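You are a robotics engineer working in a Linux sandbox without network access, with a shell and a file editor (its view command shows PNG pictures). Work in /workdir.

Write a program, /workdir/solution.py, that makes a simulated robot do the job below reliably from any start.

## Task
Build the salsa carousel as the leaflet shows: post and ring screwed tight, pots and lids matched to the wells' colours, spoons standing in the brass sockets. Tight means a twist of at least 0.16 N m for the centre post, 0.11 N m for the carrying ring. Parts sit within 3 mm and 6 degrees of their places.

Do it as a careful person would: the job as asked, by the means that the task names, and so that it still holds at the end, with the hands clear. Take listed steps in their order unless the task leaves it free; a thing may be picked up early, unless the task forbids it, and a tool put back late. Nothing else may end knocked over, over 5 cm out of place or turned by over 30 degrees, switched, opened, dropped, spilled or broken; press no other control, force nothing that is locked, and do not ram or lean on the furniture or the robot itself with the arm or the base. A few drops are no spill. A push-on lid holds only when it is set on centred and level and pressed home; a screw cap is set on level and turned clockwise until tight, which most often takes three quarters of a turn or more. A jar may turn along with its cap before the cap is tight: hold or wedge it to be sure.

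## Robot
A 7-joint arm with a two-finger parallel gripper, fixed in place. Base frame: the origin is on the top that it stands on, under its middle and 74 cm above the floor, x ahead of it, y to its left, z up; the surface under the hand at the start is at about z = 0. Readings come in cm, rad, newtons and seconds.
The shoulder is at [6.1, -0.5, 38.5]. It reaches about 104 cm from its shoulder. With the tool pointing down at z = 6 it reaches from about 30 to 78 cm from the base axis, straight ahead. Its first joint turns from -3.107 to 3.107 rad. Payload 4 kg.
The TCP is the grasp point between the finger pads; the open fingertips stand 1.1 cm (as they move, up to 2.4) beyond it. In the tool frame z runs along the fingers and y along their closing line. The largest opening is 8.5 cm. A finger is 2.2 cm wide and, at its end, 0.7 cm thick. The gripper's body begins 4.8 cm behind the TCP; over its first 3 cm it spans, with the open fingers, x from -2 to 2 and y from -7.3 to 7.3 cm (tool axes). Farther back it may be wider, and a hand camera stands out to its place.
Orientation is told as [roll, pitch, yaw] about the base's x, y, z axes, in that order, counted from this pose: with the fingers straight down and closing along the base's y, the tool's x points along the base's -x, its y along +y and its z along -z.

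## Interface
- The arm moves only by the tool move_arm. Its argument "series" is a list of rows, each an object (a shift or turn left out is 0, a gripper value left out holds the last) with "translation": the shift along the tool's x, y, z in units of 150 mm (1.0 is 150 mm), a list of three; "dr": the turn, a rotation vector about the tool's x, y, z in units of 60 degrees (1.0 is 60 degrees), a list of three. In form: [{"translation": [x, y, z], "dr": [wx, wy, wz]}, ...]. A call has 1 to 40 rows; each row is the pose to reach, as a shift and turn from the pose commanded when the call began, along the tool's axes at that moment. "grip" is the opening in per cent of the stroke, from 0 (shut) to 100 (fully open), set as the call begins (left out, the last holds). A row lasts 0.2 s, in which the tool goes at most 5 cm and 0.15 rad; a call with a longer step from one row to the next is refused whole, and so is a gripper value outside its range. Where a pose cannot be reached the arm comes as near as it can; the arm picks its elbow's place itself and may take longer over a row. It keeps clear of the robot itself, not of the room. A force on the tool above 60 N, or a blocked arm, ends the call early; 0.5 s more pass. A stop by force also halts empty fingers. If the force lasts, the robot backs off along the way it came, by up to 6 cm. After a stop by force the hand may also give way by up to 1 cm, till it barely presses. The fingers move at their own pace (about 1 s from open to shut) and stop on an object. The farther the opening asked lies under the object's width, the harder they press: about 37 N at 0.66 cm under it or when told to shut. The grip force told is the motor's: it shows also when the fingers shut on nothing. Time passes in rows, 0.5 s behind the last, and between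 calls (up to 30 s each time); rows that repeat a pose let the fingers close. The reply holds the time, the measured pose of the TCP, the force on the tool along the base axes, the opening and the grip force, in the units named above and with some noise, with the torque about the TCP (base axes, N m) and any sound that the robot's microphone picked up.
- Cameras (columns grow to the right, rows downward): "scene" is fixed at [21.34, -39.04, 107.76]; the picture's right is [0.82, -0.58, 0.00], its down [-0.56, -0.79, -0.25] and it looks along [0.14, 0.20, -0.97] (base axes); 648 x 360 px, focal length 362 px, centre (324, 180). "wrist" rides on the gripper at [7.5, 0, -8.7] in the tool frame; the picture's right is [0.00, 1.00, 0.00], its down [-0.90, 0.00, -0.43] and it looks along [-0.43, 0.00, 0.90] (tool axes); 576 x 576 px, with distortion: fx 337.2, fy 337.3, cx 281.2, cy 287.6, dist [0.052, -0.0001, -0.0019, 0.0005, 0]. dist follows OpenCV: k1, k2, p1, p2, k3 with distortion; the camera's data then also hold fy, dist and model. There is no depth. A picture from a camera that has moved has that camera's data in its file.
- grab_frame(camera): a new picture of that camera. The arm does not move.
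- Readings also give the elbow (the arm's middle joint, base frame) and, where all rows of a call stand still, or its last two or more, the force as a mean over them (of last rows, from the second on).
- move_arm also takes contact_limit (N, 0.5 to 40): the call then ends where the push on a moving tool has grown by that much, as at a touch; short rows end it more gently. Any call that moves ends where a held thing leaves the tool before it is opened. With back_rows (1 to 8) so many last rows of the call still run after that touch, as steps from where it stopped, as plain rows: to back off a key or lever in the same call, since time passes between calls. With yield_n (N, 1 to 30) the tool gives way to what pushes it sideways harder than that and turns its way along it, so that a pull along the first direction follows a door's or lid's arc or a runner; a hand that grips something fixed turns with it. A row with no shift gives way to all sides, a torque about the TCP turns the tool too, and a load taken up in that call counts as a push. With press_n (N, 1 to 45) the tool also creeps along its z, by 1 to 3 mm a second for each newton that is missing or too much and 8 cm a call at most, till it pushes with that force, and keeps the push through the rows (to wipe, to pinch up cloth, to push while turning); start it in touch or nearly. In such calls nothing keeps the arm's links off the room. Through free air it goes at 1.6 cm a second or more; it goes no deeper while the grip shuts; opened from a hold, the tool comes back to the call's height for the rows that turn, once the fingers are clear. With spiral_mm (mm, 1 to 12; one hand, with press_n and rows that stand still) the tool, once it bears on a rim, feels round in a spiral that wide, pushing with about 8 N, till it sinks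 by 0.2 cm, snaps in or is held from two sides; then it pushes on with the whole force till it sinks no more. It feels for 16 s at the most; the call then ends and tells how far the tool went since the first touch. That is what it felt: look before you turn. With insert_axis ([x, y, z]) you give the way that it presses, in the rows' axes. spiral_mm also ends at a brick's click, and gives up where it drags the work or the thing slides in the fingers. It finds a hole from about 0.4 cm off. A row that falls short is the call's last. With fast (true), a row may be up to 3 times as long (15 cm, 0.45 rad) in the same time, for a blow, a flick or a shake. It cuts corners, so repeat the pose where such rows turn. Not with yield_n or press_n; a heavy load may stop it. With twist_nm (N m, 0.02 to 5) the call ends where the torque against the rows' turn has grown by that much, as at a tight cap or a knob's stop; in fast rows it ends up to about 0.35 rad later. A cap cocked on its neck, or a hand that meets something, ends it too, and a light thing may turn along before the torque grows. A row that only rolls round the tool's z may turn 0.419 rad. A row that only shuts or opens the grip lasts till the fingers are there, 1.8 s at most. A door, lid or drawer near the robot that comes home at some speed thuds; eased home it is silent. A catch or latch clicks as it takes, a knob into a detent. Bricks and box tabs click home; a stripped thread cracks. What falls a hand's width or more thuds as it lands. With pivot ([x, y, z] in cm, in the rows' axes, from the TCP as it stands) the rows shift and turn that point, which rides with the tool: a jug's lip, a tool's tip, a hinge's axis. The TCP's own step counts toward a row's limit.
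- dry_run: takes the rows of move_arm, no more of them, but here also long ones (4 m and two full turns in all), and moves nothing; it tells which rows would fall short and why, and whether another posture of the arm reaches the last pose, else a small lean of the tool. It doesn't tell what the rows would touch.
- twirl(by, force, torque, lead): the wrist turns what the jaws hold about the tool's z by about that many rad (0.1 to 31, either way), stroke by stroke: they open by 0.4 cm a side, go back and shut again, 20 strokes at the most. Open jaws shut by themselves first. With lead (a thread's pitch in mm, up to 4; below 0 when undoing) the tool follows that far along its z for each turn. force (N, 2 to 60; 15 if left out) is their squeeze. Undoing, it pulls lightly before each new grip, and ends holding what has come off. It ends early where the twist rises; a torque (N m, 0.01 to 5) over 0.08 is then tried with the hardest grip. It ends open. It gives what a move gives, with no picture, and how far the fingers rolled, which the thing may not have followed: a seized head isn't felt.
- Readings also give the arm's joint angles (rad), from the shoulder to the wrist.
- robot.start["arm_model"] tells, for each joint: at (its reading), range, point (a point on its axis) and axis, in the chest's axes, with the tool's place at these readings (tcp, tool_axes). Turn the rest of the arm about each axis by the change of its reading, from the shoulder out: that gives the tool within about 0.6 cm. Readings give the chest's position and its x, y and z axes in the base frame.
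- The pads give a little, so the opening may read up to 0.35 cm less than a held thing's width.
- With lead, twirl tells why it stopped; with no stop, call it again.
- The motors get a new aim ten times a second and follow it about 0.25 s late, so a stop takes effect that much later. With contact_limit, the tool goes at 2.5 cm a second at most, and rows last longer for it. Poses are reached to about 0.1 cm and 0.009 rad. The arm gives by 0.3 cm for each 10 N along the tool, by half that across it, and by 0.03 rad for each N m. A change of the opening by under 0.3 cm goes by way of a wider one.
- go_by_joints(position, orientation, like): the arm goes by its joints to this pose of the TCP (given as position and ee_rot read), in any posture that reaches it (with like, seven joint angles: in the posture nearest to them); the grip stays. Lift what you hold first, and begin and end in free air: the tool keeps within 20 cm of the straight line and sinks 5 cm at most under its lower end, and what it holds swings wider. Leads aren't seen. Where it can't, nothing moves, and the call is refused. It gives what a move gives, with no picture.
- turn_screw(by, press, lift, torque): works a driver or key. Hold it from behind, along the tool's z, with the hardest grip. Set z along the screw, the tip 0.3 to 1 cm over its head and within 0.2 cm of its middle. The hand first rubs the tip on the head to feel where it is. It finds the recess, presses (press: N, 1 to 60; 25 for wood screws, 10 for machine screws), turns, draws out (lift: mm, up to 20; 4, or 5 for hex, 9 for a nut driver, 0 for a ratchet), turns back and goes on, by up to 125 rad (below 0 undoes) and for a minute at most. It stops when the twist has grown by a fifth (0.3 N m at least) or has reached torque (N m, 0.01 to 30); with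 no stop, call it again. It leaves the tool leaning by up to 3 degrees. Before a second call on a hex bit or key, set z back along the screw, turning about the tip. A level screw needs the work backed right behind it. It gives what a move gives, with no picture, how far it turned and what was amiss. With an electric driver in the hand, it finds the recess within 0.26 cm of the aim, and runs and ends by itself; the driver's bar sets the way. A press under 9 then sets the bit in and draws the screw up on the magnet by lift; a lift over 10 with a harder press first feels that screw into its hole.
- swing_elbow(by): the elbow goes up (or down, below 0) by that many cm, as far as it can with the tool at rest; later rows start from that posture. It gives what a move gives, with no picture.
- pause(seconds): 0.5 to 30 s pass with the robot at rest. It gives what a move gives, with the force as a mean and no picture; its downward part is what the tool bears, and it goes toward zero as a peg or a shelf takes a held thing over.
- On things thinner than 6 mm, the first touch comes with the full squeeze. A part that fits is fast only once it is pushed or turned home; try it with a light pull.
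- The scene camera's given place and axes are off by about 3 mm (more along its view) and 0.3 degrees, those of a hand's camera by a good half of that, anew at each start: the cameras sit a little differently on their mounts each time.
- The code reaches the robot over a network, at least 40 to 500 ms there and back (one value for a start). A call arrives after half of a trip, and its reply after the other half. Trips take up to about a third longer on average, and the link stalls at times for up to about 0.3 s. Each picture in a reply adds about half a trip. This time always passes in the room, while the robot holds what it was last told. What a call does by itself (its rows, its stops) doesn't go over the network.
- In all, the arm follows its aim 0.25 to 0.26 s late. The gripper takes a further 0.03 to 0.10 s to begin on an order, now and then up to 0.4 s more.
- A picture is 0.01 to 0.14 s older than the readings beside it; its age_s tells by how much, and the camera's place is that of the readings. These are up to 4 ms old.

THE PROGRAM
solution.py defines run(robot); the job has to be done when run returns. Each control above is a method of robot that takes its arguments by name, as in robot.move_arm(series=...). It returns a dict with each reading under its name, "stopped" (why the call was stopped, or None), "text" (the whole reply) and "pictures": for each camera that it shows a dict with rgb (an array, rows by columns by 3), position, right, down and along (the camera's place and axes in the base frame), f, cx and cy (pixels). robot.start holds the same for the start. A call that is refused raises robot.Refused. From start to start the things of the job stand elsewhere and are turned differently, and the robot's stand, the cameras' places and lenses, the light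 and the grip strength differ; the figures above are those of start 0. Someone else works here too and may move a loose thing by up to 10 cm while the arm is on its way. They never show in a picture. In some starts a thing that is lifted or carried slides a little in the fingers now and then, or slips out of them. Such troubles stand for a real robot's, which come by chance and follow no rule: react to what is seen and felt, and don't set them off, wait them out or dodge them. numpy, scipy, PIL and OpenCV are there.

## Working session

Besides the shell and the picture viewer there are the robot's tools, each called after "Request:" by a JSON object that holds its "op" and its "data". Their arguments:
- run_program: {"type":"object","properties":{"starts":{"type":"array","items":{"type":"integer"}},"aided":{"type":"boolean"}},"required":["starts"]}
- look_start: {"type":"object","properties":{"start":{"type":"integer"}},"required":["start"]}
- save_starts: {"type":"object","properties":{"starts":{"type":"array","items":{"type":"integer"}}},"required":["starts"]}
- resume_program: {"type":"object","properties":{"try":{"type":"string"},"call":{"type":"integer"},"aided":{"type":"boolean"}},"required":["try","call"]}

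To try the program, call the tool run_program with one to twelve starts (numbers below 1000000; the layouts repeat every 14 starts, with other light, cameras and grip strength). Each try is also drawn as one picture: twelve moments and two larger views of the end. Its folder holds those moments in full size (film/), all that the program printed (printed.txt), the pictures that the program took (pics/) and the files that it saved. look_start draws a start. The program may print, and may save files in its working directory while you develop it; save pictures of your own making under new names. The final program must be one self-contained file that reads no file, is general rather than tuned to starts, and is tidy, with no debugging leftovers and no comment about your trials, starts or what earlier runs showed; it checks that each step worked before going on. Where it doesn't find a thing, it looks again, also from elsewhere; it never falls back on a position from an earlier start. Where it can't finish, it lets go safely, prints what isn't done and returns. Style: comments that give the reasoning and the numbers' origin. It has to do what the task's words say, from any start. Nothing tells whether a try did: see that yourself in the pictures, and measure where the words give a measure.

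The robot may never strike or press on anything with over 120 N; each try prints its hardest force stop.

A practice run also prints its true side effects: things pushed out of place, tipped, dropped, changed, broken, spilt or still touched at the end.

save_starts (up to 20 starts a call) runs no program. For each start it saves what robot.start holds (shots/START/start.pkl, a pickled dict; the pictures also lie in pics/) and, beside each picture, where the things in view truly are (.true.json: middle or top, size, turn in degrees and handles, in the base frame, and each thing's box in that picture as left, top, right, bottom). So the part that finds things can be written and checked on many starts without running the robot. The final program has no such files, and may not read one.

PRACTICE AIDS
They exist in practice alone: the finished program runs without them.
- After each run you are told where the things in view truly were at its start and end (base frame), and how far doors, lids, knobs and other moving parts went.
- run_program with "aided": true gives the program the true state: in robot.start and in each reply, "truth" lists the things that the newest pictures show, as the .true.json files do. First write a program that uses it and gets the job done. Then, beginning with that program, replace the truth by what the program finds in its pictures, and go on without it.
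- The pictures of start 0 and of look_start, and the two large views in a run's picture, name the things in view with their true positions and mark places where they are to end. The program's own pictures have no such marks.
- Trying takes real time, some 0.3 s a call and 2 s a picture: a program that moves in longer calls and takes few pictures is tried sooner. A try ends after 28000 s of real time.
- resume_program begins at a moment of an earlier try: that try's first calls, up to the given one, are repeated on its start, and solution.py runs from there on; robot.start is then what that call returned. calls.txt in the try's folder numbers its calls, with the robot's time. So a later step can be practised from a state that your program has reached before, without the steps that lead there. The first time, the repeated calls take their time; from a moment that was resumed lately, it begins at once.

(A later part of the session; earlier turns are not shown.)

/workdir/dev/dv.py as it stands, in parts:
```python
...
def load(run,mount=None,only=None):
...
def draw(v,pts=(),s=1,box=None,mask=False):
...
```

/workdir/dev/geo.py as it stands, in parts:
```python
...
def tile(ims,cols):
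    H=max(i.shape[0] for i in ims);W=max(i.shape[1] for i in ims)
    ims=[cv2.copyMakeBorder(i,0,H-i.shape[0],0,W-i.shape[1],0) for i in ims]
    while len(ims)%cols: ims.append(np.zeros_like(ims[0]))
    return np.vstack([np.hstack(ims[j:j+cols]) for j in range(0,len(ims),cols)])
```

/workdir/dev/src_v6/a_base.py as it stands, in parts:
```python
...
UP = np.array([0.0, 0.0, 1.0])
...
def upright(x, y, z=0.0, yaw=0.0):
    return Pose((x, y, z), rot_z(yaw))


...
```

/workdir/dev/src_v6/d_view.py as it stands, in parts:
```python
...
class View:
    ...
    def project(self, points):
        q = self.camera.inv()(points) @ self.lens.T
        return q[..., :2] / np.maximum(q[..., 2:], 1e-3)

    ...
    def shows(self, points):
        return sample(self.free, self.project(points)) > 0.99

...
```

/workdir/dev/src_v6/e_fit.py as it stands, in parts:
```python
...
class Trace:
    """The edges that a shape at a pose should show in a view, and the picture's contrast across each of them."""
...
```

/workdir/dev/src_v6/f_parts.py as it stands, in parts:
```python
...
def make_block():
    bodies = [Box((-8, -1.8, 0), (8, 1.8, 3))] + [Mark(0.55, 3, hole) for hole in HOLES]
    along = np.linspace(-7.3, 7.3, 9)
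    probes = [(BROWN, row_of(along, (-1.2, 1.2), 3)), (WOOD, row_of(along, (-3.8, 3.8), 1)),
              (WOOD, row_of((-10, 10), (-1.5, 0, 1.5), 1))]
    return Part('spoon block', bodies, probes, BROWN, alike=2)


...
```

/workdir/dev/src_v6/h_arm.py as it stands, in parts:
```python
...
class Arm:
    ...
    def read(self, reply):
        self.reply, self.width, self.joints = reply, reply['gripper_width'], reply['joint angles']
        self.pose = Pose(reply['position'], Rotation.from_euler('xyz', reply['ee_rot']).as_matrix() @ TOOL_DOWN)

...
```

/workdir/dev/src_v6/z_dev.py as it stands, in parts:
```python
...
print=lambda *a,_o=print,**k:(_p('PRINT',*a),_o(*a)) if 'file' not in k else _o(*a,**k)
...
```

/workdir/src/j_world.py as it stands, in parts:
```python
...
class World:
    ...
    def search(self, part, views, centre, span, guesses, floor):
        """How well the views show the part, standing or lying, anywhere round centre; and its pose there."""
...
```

Request:
{"op": "run_program", "data": {"starts": [85,98,176,149,224,9,97,99,108,109], "aided": true}}

```text
start 85: the program ran to its end; ended at 799 s after 520 calls; force stops 0; side effects: none; picture: runs/033_start85/film.png
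truly, at the start (base frame, cm): carousel foot middle [29.5, 24.9, 3.9], turned -1.0 degrees; bearing ring middle [20.2, 39.5, 0.5], turned 80.0 degrees; turntable middle [4.2, 32.6, 1.9], turned 6.0 degrees; salsa pot middle [55.7, 18.6, 2.6], turned 74.0 degrees; pot lid middle [64.8, 29.2, 1.7], turned 92.0 degrees; salsa spoon middle [45.1, 36.8, 6.0], turned 3.0 degrees; salsa pot middle [66.1, 15.9, 2.6], turned 88.0 degrees; pot lid middle [44.6, 29.1, 1.7], turned 98.0 degrees; salsa spoon middle [51.1, 37.1, 6.0], turned 3.0 degrees; salsa pot middle [44.6, 19.0, 2.6], turned 53.0 degrees; pot lid middle [56.3, 28.4, 1.7], turned 80.0 degrees; salsa spoon middle [57.1, 37.4, 6.0], turned 3.0 degrees; centre post middle [30.1, 41.4, 4.8], turned 66.0 degrees; carrying ring middle [38.1, 42.3, 2.7], turned 5.0 degrees; spoon block middle [51.1, 37.1, 1.5], turned 3.0 degrees; salsa carousel leaflet middle [32.5, 55.6, 13.3], turned 2.0 degrees
truly, at the end (base frame, cm): turntable middle [29.5, 24.9, 4.7], turned -32.0 degrees; salsa pot middle [23.3, 25.1, 6.2], turned -126.0 degrees; pot lid middle [23.2, 25.0, 9.9], turned -65.0 degrees; salsa spoon middle [25.9, 31.4, 9.6], turned -150.0 degrees; salsa pot middle [32.5, 19.5, 6.2], turned -3.0 degrees; pot lid middle [32.4, 19.5, 9.9], turned 82.0 degrees; salsa spoon middle [25.7, 18.7, 9.6], turned -31.0 degrees; salsa pot middle [32.7, 30.3, 6.2], turned 81.0 degrees; pot lid middle [32.7, 30.3, 9.9], turned 108.0 degrees; salsa spoon middle [36.9, 24.7, 9.6], turned 89.0 degrees; centre post middle [29.5, 24.9, 11.3], turned 174.0 degrees; carrying ring middle [29.5, 24.9, 17.7], turned -22.0 degrees; salsa carousel leaflet middle [32.5, 55.6, 13.3], turned 2.0 degrees; spoon block middle [51.0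, 37.2, 1.5], turned 3.0 degrees
bearing ring: the bearing ring is not where it was
The carousel is built.
calls 520 pics 87 real 681 cpu 35

start 98: the program ran to its end; ended at 824 s after 490 calls; force stops 0; side effects: none; picture: runs/033_start98/film.png
truly, at the start (base frame, cm): carousel foot middle [36.0, -5.9, 3.9], turned -35.0 degrees; bearing ring middle [42.1, 13.6, 0.5], turned 63.0 degrees; turntable middle [24.0, 18.0, 1.9], turned -42.0 degrees; salsa pot middle [39.2, -31.3, 2.6], turned 49.0 degrees; pot lid middle [56.7, -33.5, 1.7], turned 63.0 degrees; salsa spoon middle [61.5, -8.2, 6.0], turned -19.0 degrees; salsa pot middle [49.7, -40.5, 2.6], turned 15.0 degrees; pot lid middle [51.9, -12.6, 1.7], turned 27.0 degrees; salsa spoon middle [67.1, -10.2, 6.0], turned -19.0 degrees; salsa pot middle [46.3, -21.2, 2.6], turned 41.0 degrees; pot lid middle [59.9, -18.5, 1.7], turned 50.0 degrees; salsa spoon middle [72.8, -12.1, 6.0], turned -19.0 degrees; centre post middle [45.9, 6.9, 4.8], turned 49.0 degrees; carrying ring middle [52.4, 1.5, 2.7], turned -74.0 degrees
truly, at the end (base frame, cm): turntable middle [36.1, -5.9, 4.7], turned -91.0 degrees; salsa pot middle [33.0, -0.5, 6.2], turned -176.0 degrees; pot lid middle [33.1, -0.5, 9.9], turned -162.0 degrees; salsa spoon middle [39.7, -12.4, 9.6], turned 29.0 degrees; salsa pot middle [32.9, -11.2, 6.2], turned -45.0 degrees; pot lid middle [33.0, -11.2, 9.9], turned -48.0 degrees; salsa spoon middle [28.7, -5.8, 9.6], turned -91.0 degrees; salsa pot middle [42.2, -6.0, 6.2], turned 70.0 degrees; pot lid middle [42.3, -5.9, 9.9], turned 64.0 degrees; salsa spoon middle [39.9, 0.5, 9.6], turned 150.0 degrees; centre post middle [36.1, -5.9, 11.3], turned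 129.0 degrees; carrying ring middle [36.1, -5.9, 17.7], turned 93.0 degrees; salsa carousel leaflet middle [55.4, 22.5, 13.3], turned -45.0 degrees; spoon block middle [67.1, -10.2, 1.5], turned -19.0 degrees
The carousel is built.
calls 490 pics 76 real 650 cpu 32

start 176: the program ran to its end; ended at 874 s after 493 calls; force stops 0; side effects: none; picture: runs/033_start176/film.png
truly, at the start (base frame, cm): carousel foot middle [29.4, 23.8, 3.9], turned 3.0 degrees; bearing ring middle [19.0, 38.6, 0.5], turned 103.0 degrees; turntable middle [2.3, 32.0, 1.9], turned 5.0 degrees; salsa pot middle [54.2, 14.5, 2.6], turned 107.0 degrees; pot lid middle [64.0, 37.9, 1.7], turned 103.0 degrees; salsa spoon middle [40.9, 36.9, 6.0], turned 6.0 degrees; salsa pot middle [64.0, 17.9, 2.6], turned 103.0 degrees; pot lid middle [45.9, 27.0, 1.7], turned 99.0 degrees; salsa spoon middle [46.9, 37.6, 6.0], turned 6.0 degrees; salsa pot middle [41.9, 8.8, 2.6], turned 110.0 degrees; pot lid middle [58.9, 27.8, 1.7], turned 104.0 degrees; salsa spoon middle [52.8, 38.3, 6.0], turned 6.0 degrees; centre post middle [27.8, 41.8, 4.8], turned 92.0 degrees; carrying ring middle [33.2, 37.6, 2.7], turned -2.0 degrees
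truly, at the end (base frame, cm): turntable middle [29.4, 23.8, 4.7], turned -45.0 degrees; salsa pot middle [23.4, 25.5, 6.2], turned -103.0 degrees; pot lid middle [23.5, 25.5, 9.9], turned -17.0 degrees; salsa spoon middle [27.5, 31.0, 9.6], turned -165.0 degrees; salsa pot middle [31.0, 17.8, 6.2], turned 13.0 degrees; pot lid middle [31.0, 17.9, 9.9], turned 8.0 degrees; salsa spoon middle [24.1, 18.7, 9.6], turned -45.0 degrees; salsa pot middle [33.8, 28.3, 6.2], turned 140.0 degrees; pot lid middle [33.7, 28.2, 9.9], turned 119.0 degrees; salsa spoon middle [36.5, 21.9, 9.6], turned 75.0 degrees; centre post middle [29.4, 23.8, 11.3], turned -140.0 degrees; carrying ring middle [29.4, 23.8, 17.7], turned -23.0 degrees; spoon block middle [46.9, 37.6, 1.5], turned 6.0 degrees; salsa carousel leaflet middle [29.4, 55.8, 13.3], turned 1.0 degrees
The carousel is built.
calls 493 pics 81 real 653 cpu 29

start 149: the program ran to its end; ended at 832 s after 526 calls; force stops 0; side effects: none; picture: runs/033_start149/film.png
truly, at the start (base frame, cm): carousel foot middle [29.5, 24.7, 3.9], turned -6.0 degrees; bearing ring middle [21.5, 38.8, 0.5], turned 99.0 degrees; turntable middle [4.9, 33.0, 1.9], turned 5.0 degrees; salsa pot middle [53.1, 21.4, 2.6], turned 82.0 degrees; pot lid middle [66.9, 27.9, 1.7], turned 62.0 degrees; salsa spoon middle [50.8, 39.0, 6.0], turned 6.0 degrees; salsa pot middle [62.8, 11.6, 2.6], turned 123.0 degrees; pot lid middle [44.8, 22.3, 1.7], turned 99.0 degrees; salsa spoon middle [56.8, 39.6, 6.0], turned 6.0 degrees; salsa pot middle [34.2, 8.5, 2.6], turned 79.0 degrees; pot lid middle [49.1, 31.0, 1.7], turned 84.0 degrees; salsa spoon middle [62.7, 40.3, 6.0], turned 6.0 degrees; centre post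 middle [33.5, 42.9, 4.8], turned 99.0 degrees; carrying ring middle [42.1, 39.1, 2.7], turned -35.0 degrees; spoon block middle [56.8, 39.6, 1.5], turned 6.0 degrees
truly, at the end (base frame, cm): turntable middle [29.5, 24.7, 4.7], turned -31.0 degrees; salsa pot middle [23.4, 24.8, 6.2], turned -159.0 degrees; pot lid middle [23.4, 24.8, 9.9], turned -73.0 degrees; salsa spoon middle [25.9, 31.1, 9.6], turned -149.0 degrees; salsa pot middle [32.6, 19.4, 6.2], turned 32.0 degrees; pot lid middle [32.5, 19.4, 9.9], turned 9.0 degrees; salsa spoon middle [25.7, 18.4, 9.6], turned -30.0 degrees; salsa pot middle [32.7, 30.0, 6.2], turned 122.0 degrees; pot lid middle [32.7, 30.0, 9.9], turned 129.0 degrees; salsa spoon middle [36.9, 24.6, 9.6], turned 90.0 degrees; centre post middle [29.5, 24.7, 11.3], turned -118.0 degrees; carrying ring middle [29.5, 24.7, 17.7], turned 157.0 degrees; salsa carousel leaflet middle [32.5, 56.1, 13.3], turned -1.0 degrees; spoon block middle [56.7, 39.7, 1.5], turned 6.0 degrees
spoon 2: it keeps changing its place
spoon 3: it keeps changing its place
The carousel is built.
calls 526 pics 89 real 681 cpu 33

start 224: the program ran to its end; ended at 879 s after 533 calls; force stops 0; side effects: none; picture: runs/033_start224/film.png
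truly, at the start (base frame, cm): carousel foot middle [36.0, -5.9, 3.9], turned -35.0 degrees; bearing ring middle [42.1, 13.7, 0.5], turned 63.0 degrees; turntable middle [24.0, 18.0, 1.9], turned -42.0 degrees; salsa pot middle [39.2, -31.3, 2.6], turned 49.0 degrees; pot lid middle [56.7, -33.5, 1.7], turned 63.0 degrees; salsa spoon middle [61.5, -8.2, 6.0], turned -19.0 degrees; salsa pot middle [49.7, -40.4, 2.6], turned 15.0 degrees; pot lid middle [51.9, -12.6, 1.7], turned 27.0 degrees; salsa spoon middle [67.1, -10.1, 6.0], turned -19.0 degrees; salsa pot middle [46.3, -21.2, 2.6], turned 41.0 degrees; pot lid middle [59.9, -18.5, 1.7], turned 50.0 degrees; salsa spoon middle [72.8, -12.1, 6.0], turned -19.0 degrees; centre post middle [45.9, 6.9, 4.8], turned 49.0 degrees; carrying ring middle [52.4, 1.5, 2.7], turned -74.0 degrees; spoon block middle [67.1, -10.1, 1.5], turned -19.0 degrees
truly, at the end (base frame, cm): turntable middle [36.1, -5.9, 4.7], turned -94.0 degrees; salsa pot middle [33.3, -0.3, 6.2], turned -176.0 degrees; pot lid middle [33.4, -0.3, 9.9], turned -148.0 degrees; salsa spoon middle [39.3, -12.5, 9.6], turned 25.0 degrees; salsa pot middle [32.7, -11.0, 6.2], turned -79.0 degrees; pot lid middle [32.7, -11.0, 9.9], turned -51.0 degrees; salsa spoon middle [28.6, -5.3, 9.6], turned -92.0 degrees; salsa pot middle [42.3, -6.3, 6.2], turned 82.0 degrees; pot lid middle [42.3, -6.2, 9.9], turned 61.0 degrees; salsa spoon middle [40.1, 0.3, 9.6], turned 149.0 degrees; centre post middle [36.1, -5.9, 11.3], turned 133.0 degrees; carrying ring middle [36.1, -5.9, 17.7], turned 98.0 degrees; salsa carousel leaflet middle [55.4, 22.6, 13.3], turned -45.0 degrees; spoon block middle [67.3, -10.1, 1.5], turned -19.0 degrees
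The carousel is built.
calls 533 pics 73 real 746 cpu 29

start 9: the program ran to its end; ended at 803 s after 513 calls; force stops 0; side effects: none; picture: runs/033_start9/film.png
truly, at the start (base frame, cm): carousel foot middle [29.5, 24.7, 3.9], turned -6.0 degrees; bearing ring middle [21.5, 38.8, 0.5], turned 99.0 degrees; turntable middle [4.9, 33.0, 1.9], turned 5.0 degrees; salsa pot middle [53.1, 21.4, 2.6], turned 82.0 degrees; pot lid middle [66.9, 27.9, 1.7], turned 62.0 degrees; salsa spoon middle [50.8, 39.0, 6.0], turned 6.0 degrees; salsa pot middle [62.8, 11.6, 2.6], turned 123.0 degrees; pot lid middle [44.8, 22.3, 1.7], turned 99.0 degrees; salsa spoon middle [56.8, 39.6, 6.0], turned 6.0 degrees; salsa pot middle [34.2, 8.5, 2.6], turned 79.0 degrees; pot lid middle [49.1, 31.0, 1.7], turned 84.0 degrees; salsa spoon middle [62.7, 40.3, 6.0], turned 6.0 degrees; centre post middle [33.5, 42.9, 4.8], turned 99.0 degrees; carrying ring middle [42.1, 39.1, 2.7], turned -35.0 degrees
truly, at the end (base frame, cm): turntable middle [29.6, 24.7, 4.7], turned -34.0 degrees; salsa pot middle [23.4, 25.2, 6.2], turned -162.0 degrees; pot lid middle [23.3, 25.1, 9.9], turned -52.0 degrees; salsa spoon middle [26.3, 31.4, 9.6], turned -152.0 degrees; salsa pot middle [32.3, 19.2, 6.2], turned 25.0 degrees; pot lid middle [32.3, 19.1, 9.9], turned 6.0 degrees; salsa spoon middle [25.5, 18.6, 9.6], turned -33.0 degrees; salsa pot middle [32.9, 29.9, 6.2], turned 120.0 degrees; pot lid middle [33.0, 29.8, 9.9], turned 110.0 degrees; salsa spoon middle [37.0, 24.3, 9.6], turned 86.0 degrees; centre post middle [29.6, 24.7, 11.3], turned -117.0 degrees; carrying ring middle [29.6, 24.7, 17.7], turned -22.0 degrees; salsa carousel leaflet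 middle [32.5, 56.1, 13.3], turned -1.0 degrees; spoon block middle [56.7, 39.8, 1.5], turned 5.0 degrees
red lid: the red lid is not where it was
The carousel is built.
calls 513 pics 81 real 637 cpu 36

start 97: the program ran to its end; ended at 718 s after 487 calls; force stops 0; side effects: none; picture: runs/033_start97/film.png
truly, at the start (base frame, cm): carousel foot middle [27.9, 27.9, 3.9], turned -5.0 degrees; bearing ring middle [21.0, 41.9, 0.5], turned 93.0 degrees; turntable middle [3.1, 29.3, 1.9], turned -6.0 degrees; salsa pot middle [46.6, 11.3, 2.6], turned 102.0 degrees; pot lid middle [68.1, 30.6, 1.7], turned 109.0 degrees; salsa spoon middle [48.7, 36.2, 6.0], turned 13.0 degrees; salsa pot middle [62.7, 20.6, 2.6], turned 125.0 degrees; pot lid middle [41.7, 26.0, 1.7], turned 91.0 degrees; salsa spoon middle [54.5, 37.6, 6.0], turned 13.0 degrees; salsa pot middle [37.7, 9.5, 2.6], turned 70.0 degrees; pot lid middle [52.4, 21.9, 1.7], turned 123.0 degrees; salsa spoon middle [60.4, 38.9, 6.0], turned 13.0 degrees; centre post middle [28.3, 42.0, 4.8], turned 89.0 degrees; carrying ring middle [33.8, 42.8, 2.7], turned -11.0 degrees; salsa carousel leaflet middle [24.5, 56.6, 13.3], turned 0.0 degrees
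truly, at the end (base frame, cm): turntable middle [27.9, 28.0, 4.7], turned -46.0 degrees; salsa pot middle [21.9, 29.7, 6.2], turned -109.0 degrees; pot lid middle [21.9, 29.8, 9.9], turned -12.0 degrees; salsa spoon middle [26.1, 35.3, 9.6], turned -166.0 degrees; salsa pot middle [29.2, 22.1, 6.2], turned 48.0 degrees; pot lid middle [29.2, 22.1, 9.9], turned 15.0 degrees; salsa spoon middle [22.5, 22.9, 9.6], turned -45.0 degrees; salsa pot middle [32.3, 32.3, 6.2], turned 98.0 degrees; pot lid middle [32.4, 32.3, 9.9], turned 137.0 degrees; salsa spoon middle [35.0, 25.9, 9.6], turned 74.0 degrees; centre post middle [27.9, 28.0, 11.3], turned 175.0 degrees; carrying ring middle [27.9, 28.0, 17.7], turned 171.0 degrees; salsa carousel leaflet middle [24.5, 56.6, 13.3], turned 0.0 degrees; spoon block middle [54.4, 37.6, 1.5], turned 13.0 degrees
The carousel is built.
calls 487 pics 76 real 606 cpu 29

start 99: the program ran to its end; ended at 748 s after 508 calls; force stops 0; side effects: none; picture: runs/033_start99/film.png
truly, at the start (base frame, cm): carousel foot middle [29.5, 24.9, 3.9], turned -1.0 degrees; bearing ring middle [20.2, 39.5, 0.5], turned 80.0 degrees; turntable middle [4.2, 32.6, 1.9], turned 6.0 degrees; salsa pot middle [55.7, 18.6, 2.6], turned 74.0 degrees; pot lid middle [64.8, 29.2, 1.7], turned 92.0 degrees; salsa spoon middle [45.1, 36.8, 6.0], turned 3.0 degrees; salsa pot middle [66.1, 15.9, 2.6], turned 88.0 degrees; pot lid middle [44.6, 29.1, 1.7], turned 98.0 degrees; salsa spoon middle [51.1, 37.1, 6.0], turned 3.0 degrees; salsa pot middle [44.6, 19.0, 2.6], turned 53.0 degrees; pot lid middle [56.3, 28.4, 1.7], turned 80.0 degrees; salsa spoon middle [57.1, 37.4, 6.0], turned 3.0 degrees; centre post middle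 [30.1, 41.4, 4.8], turned 66.0 degrees; carrying ring middle [38.1, 42.3, 2.7], turned 5.0 degrees; salsa carousel leaflet middle [32.5, 55.6, 13.3], turned 2.0 degrees; spoon block middle [51.1, 37.1, 1.5], turned 3.0 degrees
truly, at the end (base frame, cm): turntable middle [29.5, 25.0, 4.7], turned -31.0 degrees; salsa pot middle [23.3, 24.9, 6.2], turned -107.0 degrees; pot lid middle [23.3, 25.0, 9.9], turned -179.0 degrees; salsa spoon middle [25.8, 31.4, 9.6], turned -150.0 degrees; salsa pot middle [32.5, 19.6, 6.2], turned 42.0 degrees; pot lid middle [32.5, 19.7, 9.9], turned 82.0 degrees; salsa spoon middle [25.7, 18.6, 9.6], turned -31.0 degrees; salsa pot middle [32.6, 30.2, 6.2], turned 83.0 degrees; pot lid middle [32.6, 30.2, 9.9], turned 109.0 degrees; salsa spoon middle [36.8, 24.9, 9.6], turned 89.0 degrees; centre post middle [29.5, 24.9, 11.3], turned 175.0 degrees; carrying ring middle [29.5, 24.9, 17.7], turned -25.0 degrees; salsa carousel leaflet middle [32.5, 55.6, 13.3], turned 2.0 degrees; spoon block middle [51.0, 37.2, 1.5], turned 3.0 degrees
The carousel is built.
calls 508 pics 76 real 607 cpu 27

start 108: the program ran to its end; ended at 1018 s after 543 calls; force stops 0; side effects: none; picture: runs/033_start108/film.png
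truly, at the start (base frame, cm): carousel foot middle [32.0, 27.4, 3.9], turned -3.0 degrees; bearing ring middle [20.3, 41.6, 0.5], turned 90.0 degrees; turntable middle [2.6, 31.2, 1.9], turned -18.0 degrees; salsa pot middle [46.7, 8.5, 2.6], turned 100.0 degrees; pot lid middle [68.0, 33.4, 1.7], turned 123.0 degrees; salsa spoon middle [47.5, 40.2, 6.0], turned 9.0 degrees; salsa pot middle [58.5, 18.1, 2.6], turned 82.0 degrees; pot lid middle [45.3, 31.8, 1.7], turned 84.0 degrees; salsa spoon middle [53.5, 41.2, 6.0], turned 9.0 degrees; salsa pot middle [49.6, 20.8, 2.6], turned 74.0 degrees; pot lid middle [54.5, 32.2, 1.7], turned 91.0 degrees; salsa spoon middle [59.4, 42.2, 6.0], turned 9.0 degrees; centre post middle [18.4, 34.0, 4.8], turned 77.0 degrees; carrying ring middle [39.3, 39.9, 2.7], turned -5.0 degrees
truly, at the end (base frame, cm): turntable middle [32.0, 27.3, 4.7], turned -44.0 degrees; salsa pot middle [25.9, 28.8, 6.2], turned -108.0 degrees; pot lid middle [26.0, 28.9, 9.9], turned 19.0 degrees; salsa spoon middle [29.9, 34.4, 9.6], turned -164.0 degrees; salsa pot middle [33.6, 21.4, 6.2], turned 9.0 degrees; pot lid middle [33.5, 21.4, 9.9], turned 28.0 degrees; salsa spoon middle [26.9, 21.9, 9.6], turned -44.0 degrees; salsa pot middle [36.2, 31.8, 6.2], turned 91.0 degrees; pot lid middle [36.3, 31.7, 9.9], turned 122.0 degrees; salsa spoon middle [39.2, 25.5, 9.6], turned 76.0 degrees; centre post middle [32.0, 27.4, 11.3], turned 158.0 degrees; carrying ring middle [32.0, 27.4, 17.7], turned -23.0 degrees; salsa carousel leaflet middle [31.0, 55.7, 13.3], turned 1.0 degrees; spoon block middle [53.5, 41.3, 1.5], turned 9.0 degrees
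The carousel is built.
calls 543 pics 81 real 761 cpu 32

start 109: the program ran to its end; ended at 834 s after 501 calls; force stops 0; side effects: none; picture: runs/033_start109/film.png
truly, at the start (base frame, cm): carousel foot middle [29.2, 25.2, 3.9], turned 20.0 degrees; bearing ring middle [19.9, 41.5, 0.5], turned 90.0 degrees; turntable middle [4.1, 33.2, 1.9], turned 6.0 degrees; salsa pot middle [54.9, 15.6, 2.6], turned 70.0 degrees; pot lid middle [68.4, 31.4, 1.7], turned 87.0 degrees; salsa spoon middle [52.8, 38.9, 6.0], turned 9.0 degrees; salsa pot middle [63.6, 17.1, 2.6], turned 95.0 degrees; pot lid middle [45.7, 29.5, 1.7], turned 89.0 degrees; salsa spoon middle [58.7, 39.8, 6.0], turned 9.0 degrees; salsa pot middle [45.2, 19.5, 2.6], turned 92.0 degrees; pot lid middle [58.4, 31.5, 1.7], turned 103.0 degrees; salsa spoon middle [64.6, 40.8, 6.0], turned 9.0 degrees; centre post middle [29.9, 40.2, 4.8], turned 56.0 degrees; carrying ring middle [43.7, 37.8, 2.7], turned 15.0 degrees; spoon block middle [58.7, 39.8, 1.5], turned 9.0 degrees
truly, at the end (base frame, cm): turntable middle [29.3, 25.2, 4.7], turned -45.0 degrees; salsa pot middle [23.4, 26.8, 6.2], turned -141.0 degrees; pot lid middle [23.4, 26.8, 9.9], turned -18.0 degrees; salsa spoon middle [27.4, 32.3, 9.6], turned -165.0 degrees; salsa pot middle [30.8, 19.1, 6.2], turned 5.0 degrees; pot lid middle [30.9, 19.2, 9.9], turned -1.0 degrees; salsa spoon middle [24.1, 20.0, 9.6], turned -45.0 degrees; salsa pot middle [33.7, 29.5, 6.2], turned 106.0 degrees; pot lid middle [33.7, 29.5, 9.9], turned -167.0 degrees; salsa spoon middle [36.4, 23.2, 9.6], turned 74.0 degrees; centre post middle [29.2, 25.2, 11.3], turned 155.0 degrees; carrying ring middle [29.2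, 25.2, 17.7], turned -26.0 degrees; salsa carousel leaflet middle [29.0, 55.6, 13.3], turned -1.0 degrees
The carousel is built.
calls 501 pics 89 real 656 cpu 34
```

```bash
cd /workdir; python dev/stats.py 033_ | tail -30; cat > dev/taps.py <<'E'
import re,glob,sys
for f in sorted(glob.glob('runs/'+sys.argv[1]+'*/log.txt')):
    L=open(f).read().split('\n'); cur=None; out=[]; sp=''
    for l in L:
        if l.startswith('SPOILT'): sp=l[15:]
        if l.startswith('SET_IN'): 
            cur=l if 'spoon' in l else None; out=[]
        elif cur and (l.startswith('LET_GO') or l.startswith('PRINT')):
            print(f.split('/')[1][4:],cur[7:],sp,'|',' '.join(out),l[:6]); cur=None; sp=''
        elif cur and 'STOP' in l:
            m=re.search(r'\} \[[^,]*,[^,]*,([^\]]*)\].*F \[[^,]*,[^,]*,([^\]]*)\]',l); out.append(m.group(1)+'/'+m.group(2))
        elif cur and 'measure_held' in l:
            m=re.search(r'err (\S+)',l); out.append('L'+(m.group(1) if m else ''))
E
python dev/taps.py 033_; grep -n -E "TAKE spoon|confirm spoon|PRINT" runs/033_start149/log.txt | cut -c1-190
```

```text
033_start108 ['0.22(10)', '0.15(4)'] 20:BIG | 72:spiral SET_IN bearing ring | 267:spiral SET_IN carrying ring | 517:unseated red lid 0.75 1.31 | 558:unseated green lid 0.76 1.44 | 616:unseated spoon 1 0.85 1.39 | 652:slid spoon 2
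033_start109 ['0.23(4)', '0.16(5)'] 20:BIG | 77:unseated bearing ring 0.85 1.22 | 115:spiral SET_IN turntable | 148:spiral SET_IN centre post | 333:unseated carrying ring 0.53 0.91 | 500:unseated red lid 0.78 1.30 | 539:unseated green lid 0.83 1.59 | 575:slid spoon 1 | 580:slid spoon 1 | 592:unseated spoon 1 0.88 1.65
033_start149 ['0.23(7)', '0.16(5)'] 5:BIG | 14:BIG | 28:BIG | 69:unseated bearing ring 0.81 1.19 | 492:unseated red lid 0.82 1.22 | 534:unseated green lid 0.83 1.39 | 551:BIG | 556:BIG | 560:BIG | 571:slid spoon 1 | 591:BIG | 595:BIG | 599:BIG | 604:BIG | 610:spoon 2: it keeps changing its place | 635:slid spoon 2 | 654:BIG | 660:BIG | 663:BIG | 667:BIG | 669:spoon 3: it keeps changing its place
033_start176 ['0.24(5)', '0.17(5)'] 20:BIG | 75:unseated bearing ring 0.81 1.32 | 494:unseated red lid 0.83 1.57 | 533:unseated green lid 0.79 1.42
033_start224 ['0.25(5)', '0.16(5)'] 9:BIG | 18:BIG | 19:BIG | 74:unseated bearing ring 0.84 1.43 | 144:spiral SET_IN centre post | 540:unseated green lid 0.83 1.48 | 660:BIG
033_start85 ['0.24(6)', '0.15(5)'] 6:BIG | 15:BIG | 50:bearing ring: the bearing ring is not where it was | 508:unseated red lid 0.77 1.46 | 549:unseated green lid 0.79 1.58 | 595:slid spoon 1 | 595:BIG | 607:unseated spoon 1 0.86 1.21 | 643:slid spoon 2
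033_start9 ['0.23(4)', '0.14(5)'] 23:BIG | 74:spiral SET_IN bearing ring | 82:unseated bearing ring 0.86 1.22 | 118:spiral SET_IN turntable | 482:red lid: the red lid is not where it was | 600:slid spoon 1 | 635:slid spoon 2
033_start97 ['0.23(4)', '0.16(5)'] 64:spiral SET_IN bearing ring | 72:unseated bearing ring 0.81 1.09 | 140:spiral SET_IN centre post | 525:unseated green lid 0.87 1.03 | 604:slid spoon 2
033_start98 ['0.26(7)', '0.19(7)'] 24:BIG | 81:unseated bearing ring 0.84 1.22 | 113:slid turntable | 511:unseated red lid 0.83 1.22 | 611:slid spoon 2
033_start99 ['0.22(6)', '0.16(6)'] 15:BIG | 484:unseated red lid 0.82 1.19 | 525:unseated green lid 0.76 1.47 | 563:slid spoon 1 | 568:slid spoon 1 | 603:slid spoon 2
bearing ring   seated sup min 0.76 p10 0.80  misfit max 1.43 p90 1.26 | held min 0.85 p10 0.86 | conf min 0.61 p10 0.77
turntable      seated sup min 0.83 p10 0.85  misfit max 0.28 p90 0.16 | held min 0.23 p10 0.74 | conf min 0.58 p10 0.83
centre post    seated sup min 0.82 p10 0.86  misfit max 0.93 p90 0.74 | held min 0.67 p10 0.68 | conf min 0.62 p10 0.65
carrying ring  seated sup min 0.53 p10 0.65  misfit max 0.91 p90 0.69 | held min 0.68 p10 0.73 | conf min 0.64 p10 0.68
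pot            seated sup min 0.71 p10 0.78  misfit max 0.49 p90 0.45 | held min 0.71 p10 0.72 | conf min 0.54 p10 0.69
lid            seated sup min 0.70 p10 0.76  misfit max 1.59 p90 1.41 | held min 0.84 p10 0.91 | conf min 0.81 p10 0.86
spoon          seated sup min 0.65 p10 0.72  misfit max 1.65 p90 0.76 | held min 0.54 p10 0.73 | conf min 0.49 p10 0.68
start108 spoon 1 0.56 0 | L[0.18,-0.02,0.58] 17.47/3.5 L[0.02,-0.06,0.1] 15.07/2.0 LET_GO
start108 spoon 2 0.35 -0.11 | L[-0.17,0.13,0.36] 17.52/1.2 17.54/1.6 15.11/1.3 LET_GO
start108 spoon 3 0 0 | L[-0.1,-0.07,0.1] 15.1/3.3 LET_GO
start109 spoon 1 1.01 0 | L[0.23,-0.06,0.89] 17.45/3.2 L[0.02,-0.07,0.08] 15.05/2.6 LET_GO
start109 spoon 2 0.21 -0.02 | L[0.05,-0.11,0.22] 15.06/2.0 LET_GO
start109 spoon 3 0 0 | L[-0.0,-0.08,0.06] 15.05/2.2 LET_GO
start149 spoon 1 1.2 0 | L[0.03,0.02,0.28] L[-0.02,0.05,0.32] 15.13/3.3 LET_GO
start149 spoon 2 0.18 0.08 | L[0.14,-0.09,0.14] 15.09/2.9 LET_GO
start149 spoon 3 0 0 | L[-0.0,0.02,0.04] 15.12/3.8 LET_GO
start176 spoon 1 0.86 0 | L[0.07,-0.03,0.85] 17.53/1.3 L[-0.0,-0.1,0.06] 15.14/1.3 LET_GO
start176 spoon 2 0.3 0.02 | L[0.01,0.0,0.3] 14.96/3.4 LET_GO
start176 spoon 3 0 0 | L[0.02,-0.04,-0.03] 15.09/2.6 LET_GO
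start224 spoon 1 0.75 0 | L[-0.09,0.01,0.68] 15.13/1.3 15.13/0.9 15.15/1.0 15.17/0.8 15.16/0.5 15.13/2.4 15.14/2.8 LET_GO
start224 spoon 2 0.33 0.01 | L[0.06,-0.17,0.42] 17.36/2.8 17.38/3.3 17.36/4.1 14.95/3.0 LET_GO
start224 spoon 3 0 0 | L[-0.1,-0.07,-0.09] 17.43/3.1 17.46/2.6 17.42/2.5 15.05/3.3 LET_GO
start85 spoon 1 0.69 0 | L[0.06,0.02,0.63] 17.44/1.8 L[-0.35,-0.21,-0.19] 15.03/1.4 LET_GO
start85 spoon 2 0.29 0.1 | L[0.01,0.04,0.28] 15.09/2.8 LET_GO
start85 spoon 3 0 0 | L[-0.04,-0.01,0.01] 15.1/3.4 LET_GO
start9 spoon 1 0.72 0 | L[-0.0,0.03,0.57] 17.52/2.3 L[-0.22,-0.08,-0.15] 15.13/3.1 LET_GO
start9 spoon 2 0.33 -0.05 | L[-0.06,0.08,0.32] 14.98/3.2 LET_GO
start9 spoon 3 0 0 | L[-0.08,-0.04,0.09] 15.09/3.1 LET_GO
start97 spoon 1 0.55 0 | L[0.12,-0.03,0.55] 17.48/1.4 L[-0.04,-0.03,-0.06] 15.08/1.6 LET_GO
start97 spoon 2 0.38 -0.04 | L[0.03,0.03,0.32] 15.06/3.7 LET_GO
start97 spoon 3 0 0 | L[0.03,0.0,0.04] 15.05/2.8 LET_GO
start98 spoon 1 0.7 0 | L[-0.09,0.01,0.72] 17.48/2.2 L[-0.05,0.01,0.12] 15.08/2.0 LET_GO
start98 spoon 2 0.23 -0.05 | L[-0.01,-0.11,0.19] 14.97/3.5 LET_GO
start98 spoon 3 0 0 | L[-0.01,-0.03,0.06] 15.13/2.9 LET_GO
start99 spoon 1 0.77 0 | L[0.07,0.04,0.72] 17.47/2.7 L[-0.06,-0.01,-0.04] 15.08/3.3 LET_GO
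start99 spoon 2 0.41 -0.03 | L[0.01,-0.02,0.32] 17.45/2.9 17.47/3.6 17.48/3.6 17.46/1.3 17.44/3.3 15.03/3.0 LET_GO
start99 spoon 3 0 0 | L[-0.04,-0.0,0.08] 15.07/1.6 LET_GO
546:TAKE spoon 1
551:  confirm spoon 1  0.72/154 0.72/154 0.48/64 (10 fits)  [52.28,39.21,0.6] err [1.48,0.21,0.0] yaw 0.9 tilt 0.0/0 BIG  
556:  confirm spoon 1  0.64/178 0.67/52 0.44/62 (10 fits)  [51.97,39.17,0.6] err [1.17,0.17,0.0] yaw 1.3 tilt 0.0/0 BIG  
560:  confirm spoon 1  0.57/152 0.57/152 0.49/87 (10 fits)  [52.06,39.17,0.6] err [1.26,0.17,0.0] yaw 1.9 tilt 0.0/0 BIG  
587:TAKE spoon 2
591:  confirm spoon 2  0.69/178 0.73/53 0.60/67 (10 fits)  [58.46,39.85,0.6] err [1.66,0.25,0.0] yaw 3.3 tilt 0.0/0 BIG  
595:  confirm spoon 2  0.60/194 0.67/69 0.57/57 (10 fits)  [58.21,39.87,0.6] err [1.41,0.27,0.0] yaw 7.9 tilt 0.0/0 BIG  
599:  confirm spoon 2  0.49/151 0.63/74 0.48/77 (10 fits)  [57.59,39.87,0.6] err [0.79,0.27,0.0] yaw -172.4 tilt 0.0/0 BIG  
604:  confirm spoon 2  0.67/176 0.67/176 0.44/65 (10 fits)  [57.21,39.78,0.6] err [0.41,0.18,0.0] yaw -170.9 tilt 0.0/0 BIG  
608:  confirm spoon 2  0.50/155 0.86/70 0.62/78 (10 fits)  [56.74,39.64,0.6] err [-0.06,0.04,0.0] yaw -1.0 tilt 0.0/0  
610:PRINT spoon 2: it keeps changing its place
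617:TAKE spoon 2
621:  confirm spoon 2  0.73/177 0.89/53 0.70/50 (10 fits)  [56.7,39.64,0.6] err [-0.1,0.04,0.0] yaw -1.3 tilt 0.0/0  
625:  confirm spoon 2  0.64/145 0.88/72 0.63/69 (10 fits)  [57.0,39.69,0.6] err [0.2,0.09,0.0] yaw -1.2 tilt 0.0/0  
648:TAKE spoon 3
654:  confirm spoon 3  0.79/171 0.79/171 0.42/57 (10 fits)  [63.95,40.4,0.6] err [1.25,0.1,0.0] yaw 1.6 tilt 0.0/0 BIG  
660:  confirm spoon 3  0.68/195 0.73/53 0.57/57 (10 fits)  [63.72,40.43,0.6] err [1.02,0.13,0.0] yaw -177.9 tilt 0.0/0 BIG  
663:  confirm spoon 3  0.69/193 0.69/193 0.47/64 (10 fits)  [63.46,40.39,0.6] err [0.76,0.09,0.0] yaw -177.2 tilt 0.0/0 BIG  
667:  confirm spoon 3  0.54/166 0.67/73 0.52/84 (10 fits)  [63.14,40.37,0.6] err [0.44,0.07,0.0] yaw 2.2 tilt 0.0/0 BIG  
669:PRINT spoon 3: it keeps changing its place
676:TAKE spoon 3
680:  confirm spoon 3  0.72/190 0.92/54 0.71/50 (10 fits)  [62.64,40.28,0.6] err [-0.06,-0.02,0.0] yaw -0.3 tilt 0.0/0  
684:  confirm spoon 3  0.57/167 0.91/72 0.64/73 (10 fits)  [62.72,40.31,0.6] err [0.02,0.01,0.0] yaw -1.3 tilt 0.0/0  
731:PRINT The carousel is built.
732:PRINT calls 526 pics 89 real 681 cpu 33
```

```bash
cd /workdir; sed -n 1,50p runs/033_start149/log.txt | grep -v "  c " | cut -c1-170; cat > dev/t33.py <<'E'
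import sys; sys.path.insert(0,'/workdir/dev')
from dv import *
V=load('033_start149',only=lambda n:'take_spoon' in n or 'survey' in n)
print(list(V))
b=make_block(); ims=[]
for n,v in V.items():
    T=[t for t in v.truth if t['name']=='spoon block']
    if not T: continue
    p=upright(*T[0]['centre'][:2],0,np.radians(T[0]['yaw']))
    if not v.shows(p.p[None]+3*UP)[0] and 'survey' in n: continue
    c=np.int32(np.clip(v.project(p.p+3*UP),100,476))
    ims.append(draw(v,[(Trace(v,b.bodies,p,[],0).uv[::2],(0,255,0))],s=2.5,box=(c[0]-100,c[1]-100,c[0]+100,c[1]+100)) if 'survey' in n else cv2.resize(draw(v,[(Trace(v,b.bodies,p,[],0).uv,(0,255,0))]),(500,500)))
print(len(ims))
cv2.imwrite('/tmp/a.png',tile(ims[:6],3))
E
python dev/t33.py
```

```text
SURVEY 
  find foot True 0.87/93 0.86/93  [29.77,24.69,0.0] err [0.27,-0.01,0.0] tilt 0.0/0 BIG  
  find leaflet True   [33.0,46.6,0.0] err [0.5,-9.5,0.2] yaw 1.0 tilt 0.0/0 BIG  
  find foot True 0.69/405 0.69/405  [29.69,24.84,0.0] err [0.19,0.14,0.0] tilt 0.0/0  
  calibrate   0.80/86 0.98/191 0.97/214 (14 fits)     [-0.0632,0.0269,-0.3402,-0.0023,-0.0002,-0.0026]
  find turntable True 0.88/1531 0.88/1531  [4.84,32.99,0.0] err [-0.06,-0.01,0.03] yaw 0.0 tilt 0.0/0  
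  find spoon block True 0.68/764 0.68/764 0.18/823 (10 fits)  [58.28,39.8,0.0] err [1.48,0.2,0.0] yaw -0.3 tilt 0.0/0 BIG  
  find yellow pot True 0.82/927 0.81/927  [34.18,8.49,0.0] err [-0.02,-0.01,0.03] tilt 0.0/0  
  find red pot True 0.77/908 0.77/908  [52.99,21.41,0.0] err [-0.11,0.01,0.03] tilt 0.0/0  
  find green pot True 0.75/472 0.73/472  [62.71,11.52,0.0] err [-0.09,-0.08,0.03] tilt 0.0/0  
  find yellow lid True 0.89/348 0.89/348 0.40/398 (4 fits)  [49.06,30.97,0.0] err [-0.04,-0.03,0.01] tilt 0.0/0  
  find red lid True 0.83/179 0.83/179 0.28/202 (4 fits)  [66.88,27.93,0.0] err [-0.02,0.03,0.01] tilt 0.0/0  
  find green lid True 0.82/455 0.82/455  [44.76,22.28,0.0] err [-0.04,-0.02,0.01] tilt 0.0/0  
  find bearing ring True 0.86/359 0.85/359  [21.41,38.83,0.0] err [-0.09,0.03,0.0] tilt 0.0/0  
  find carrying ring True 0.79/337 0.79/337  [42.03,39.1,0.0] err [-0.07,-0.0,-0.04] yaw -0.5 tilt 0.0/0  
  find centre post True 0.83/460 0.83/460 0.27/428 (12 fits)  [33.51,42.88,0.0] err [0.01,-0.02,-0.03] tilt 0.0/0  
  calibrate   0.89/86 1.00/53 0.82/116 (168 fits)     [-0.0583,0.0658,-0.3757,-0.0009,-0.0006,-0.0025]
TAKE bearing ring
  confirm bearing ring  0.89/89  [21.43,38.83,0.0] err [-0.07,0.03,0.0] tilt 0.0/0  
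  confirm bearing ring  0.79/91  [21.42,38.8,0.0] err [-0.08,0.0,0.0] tilt 0.0/0  
['3_survey_', '5_survey_', '7_survey_', '9_survey_', '11_survey_', '15_survey_', '18_survey_', '21_survey_', '413_take_spoon1', '417_take_spoon1', '420_take_spoon1', '438_take_spoon2', '441_take_spoon2', '444_take_spoon2', '448_take_spoon2', '451_take_spoon2', '459_take_spoon2', '462_take_spoon2', '480_take_spoon3', '485_take_spoon3', '487_take_spoon3', '490_take_spoon3', '498_take_spoon3', '501_take_spoon3']
20
```

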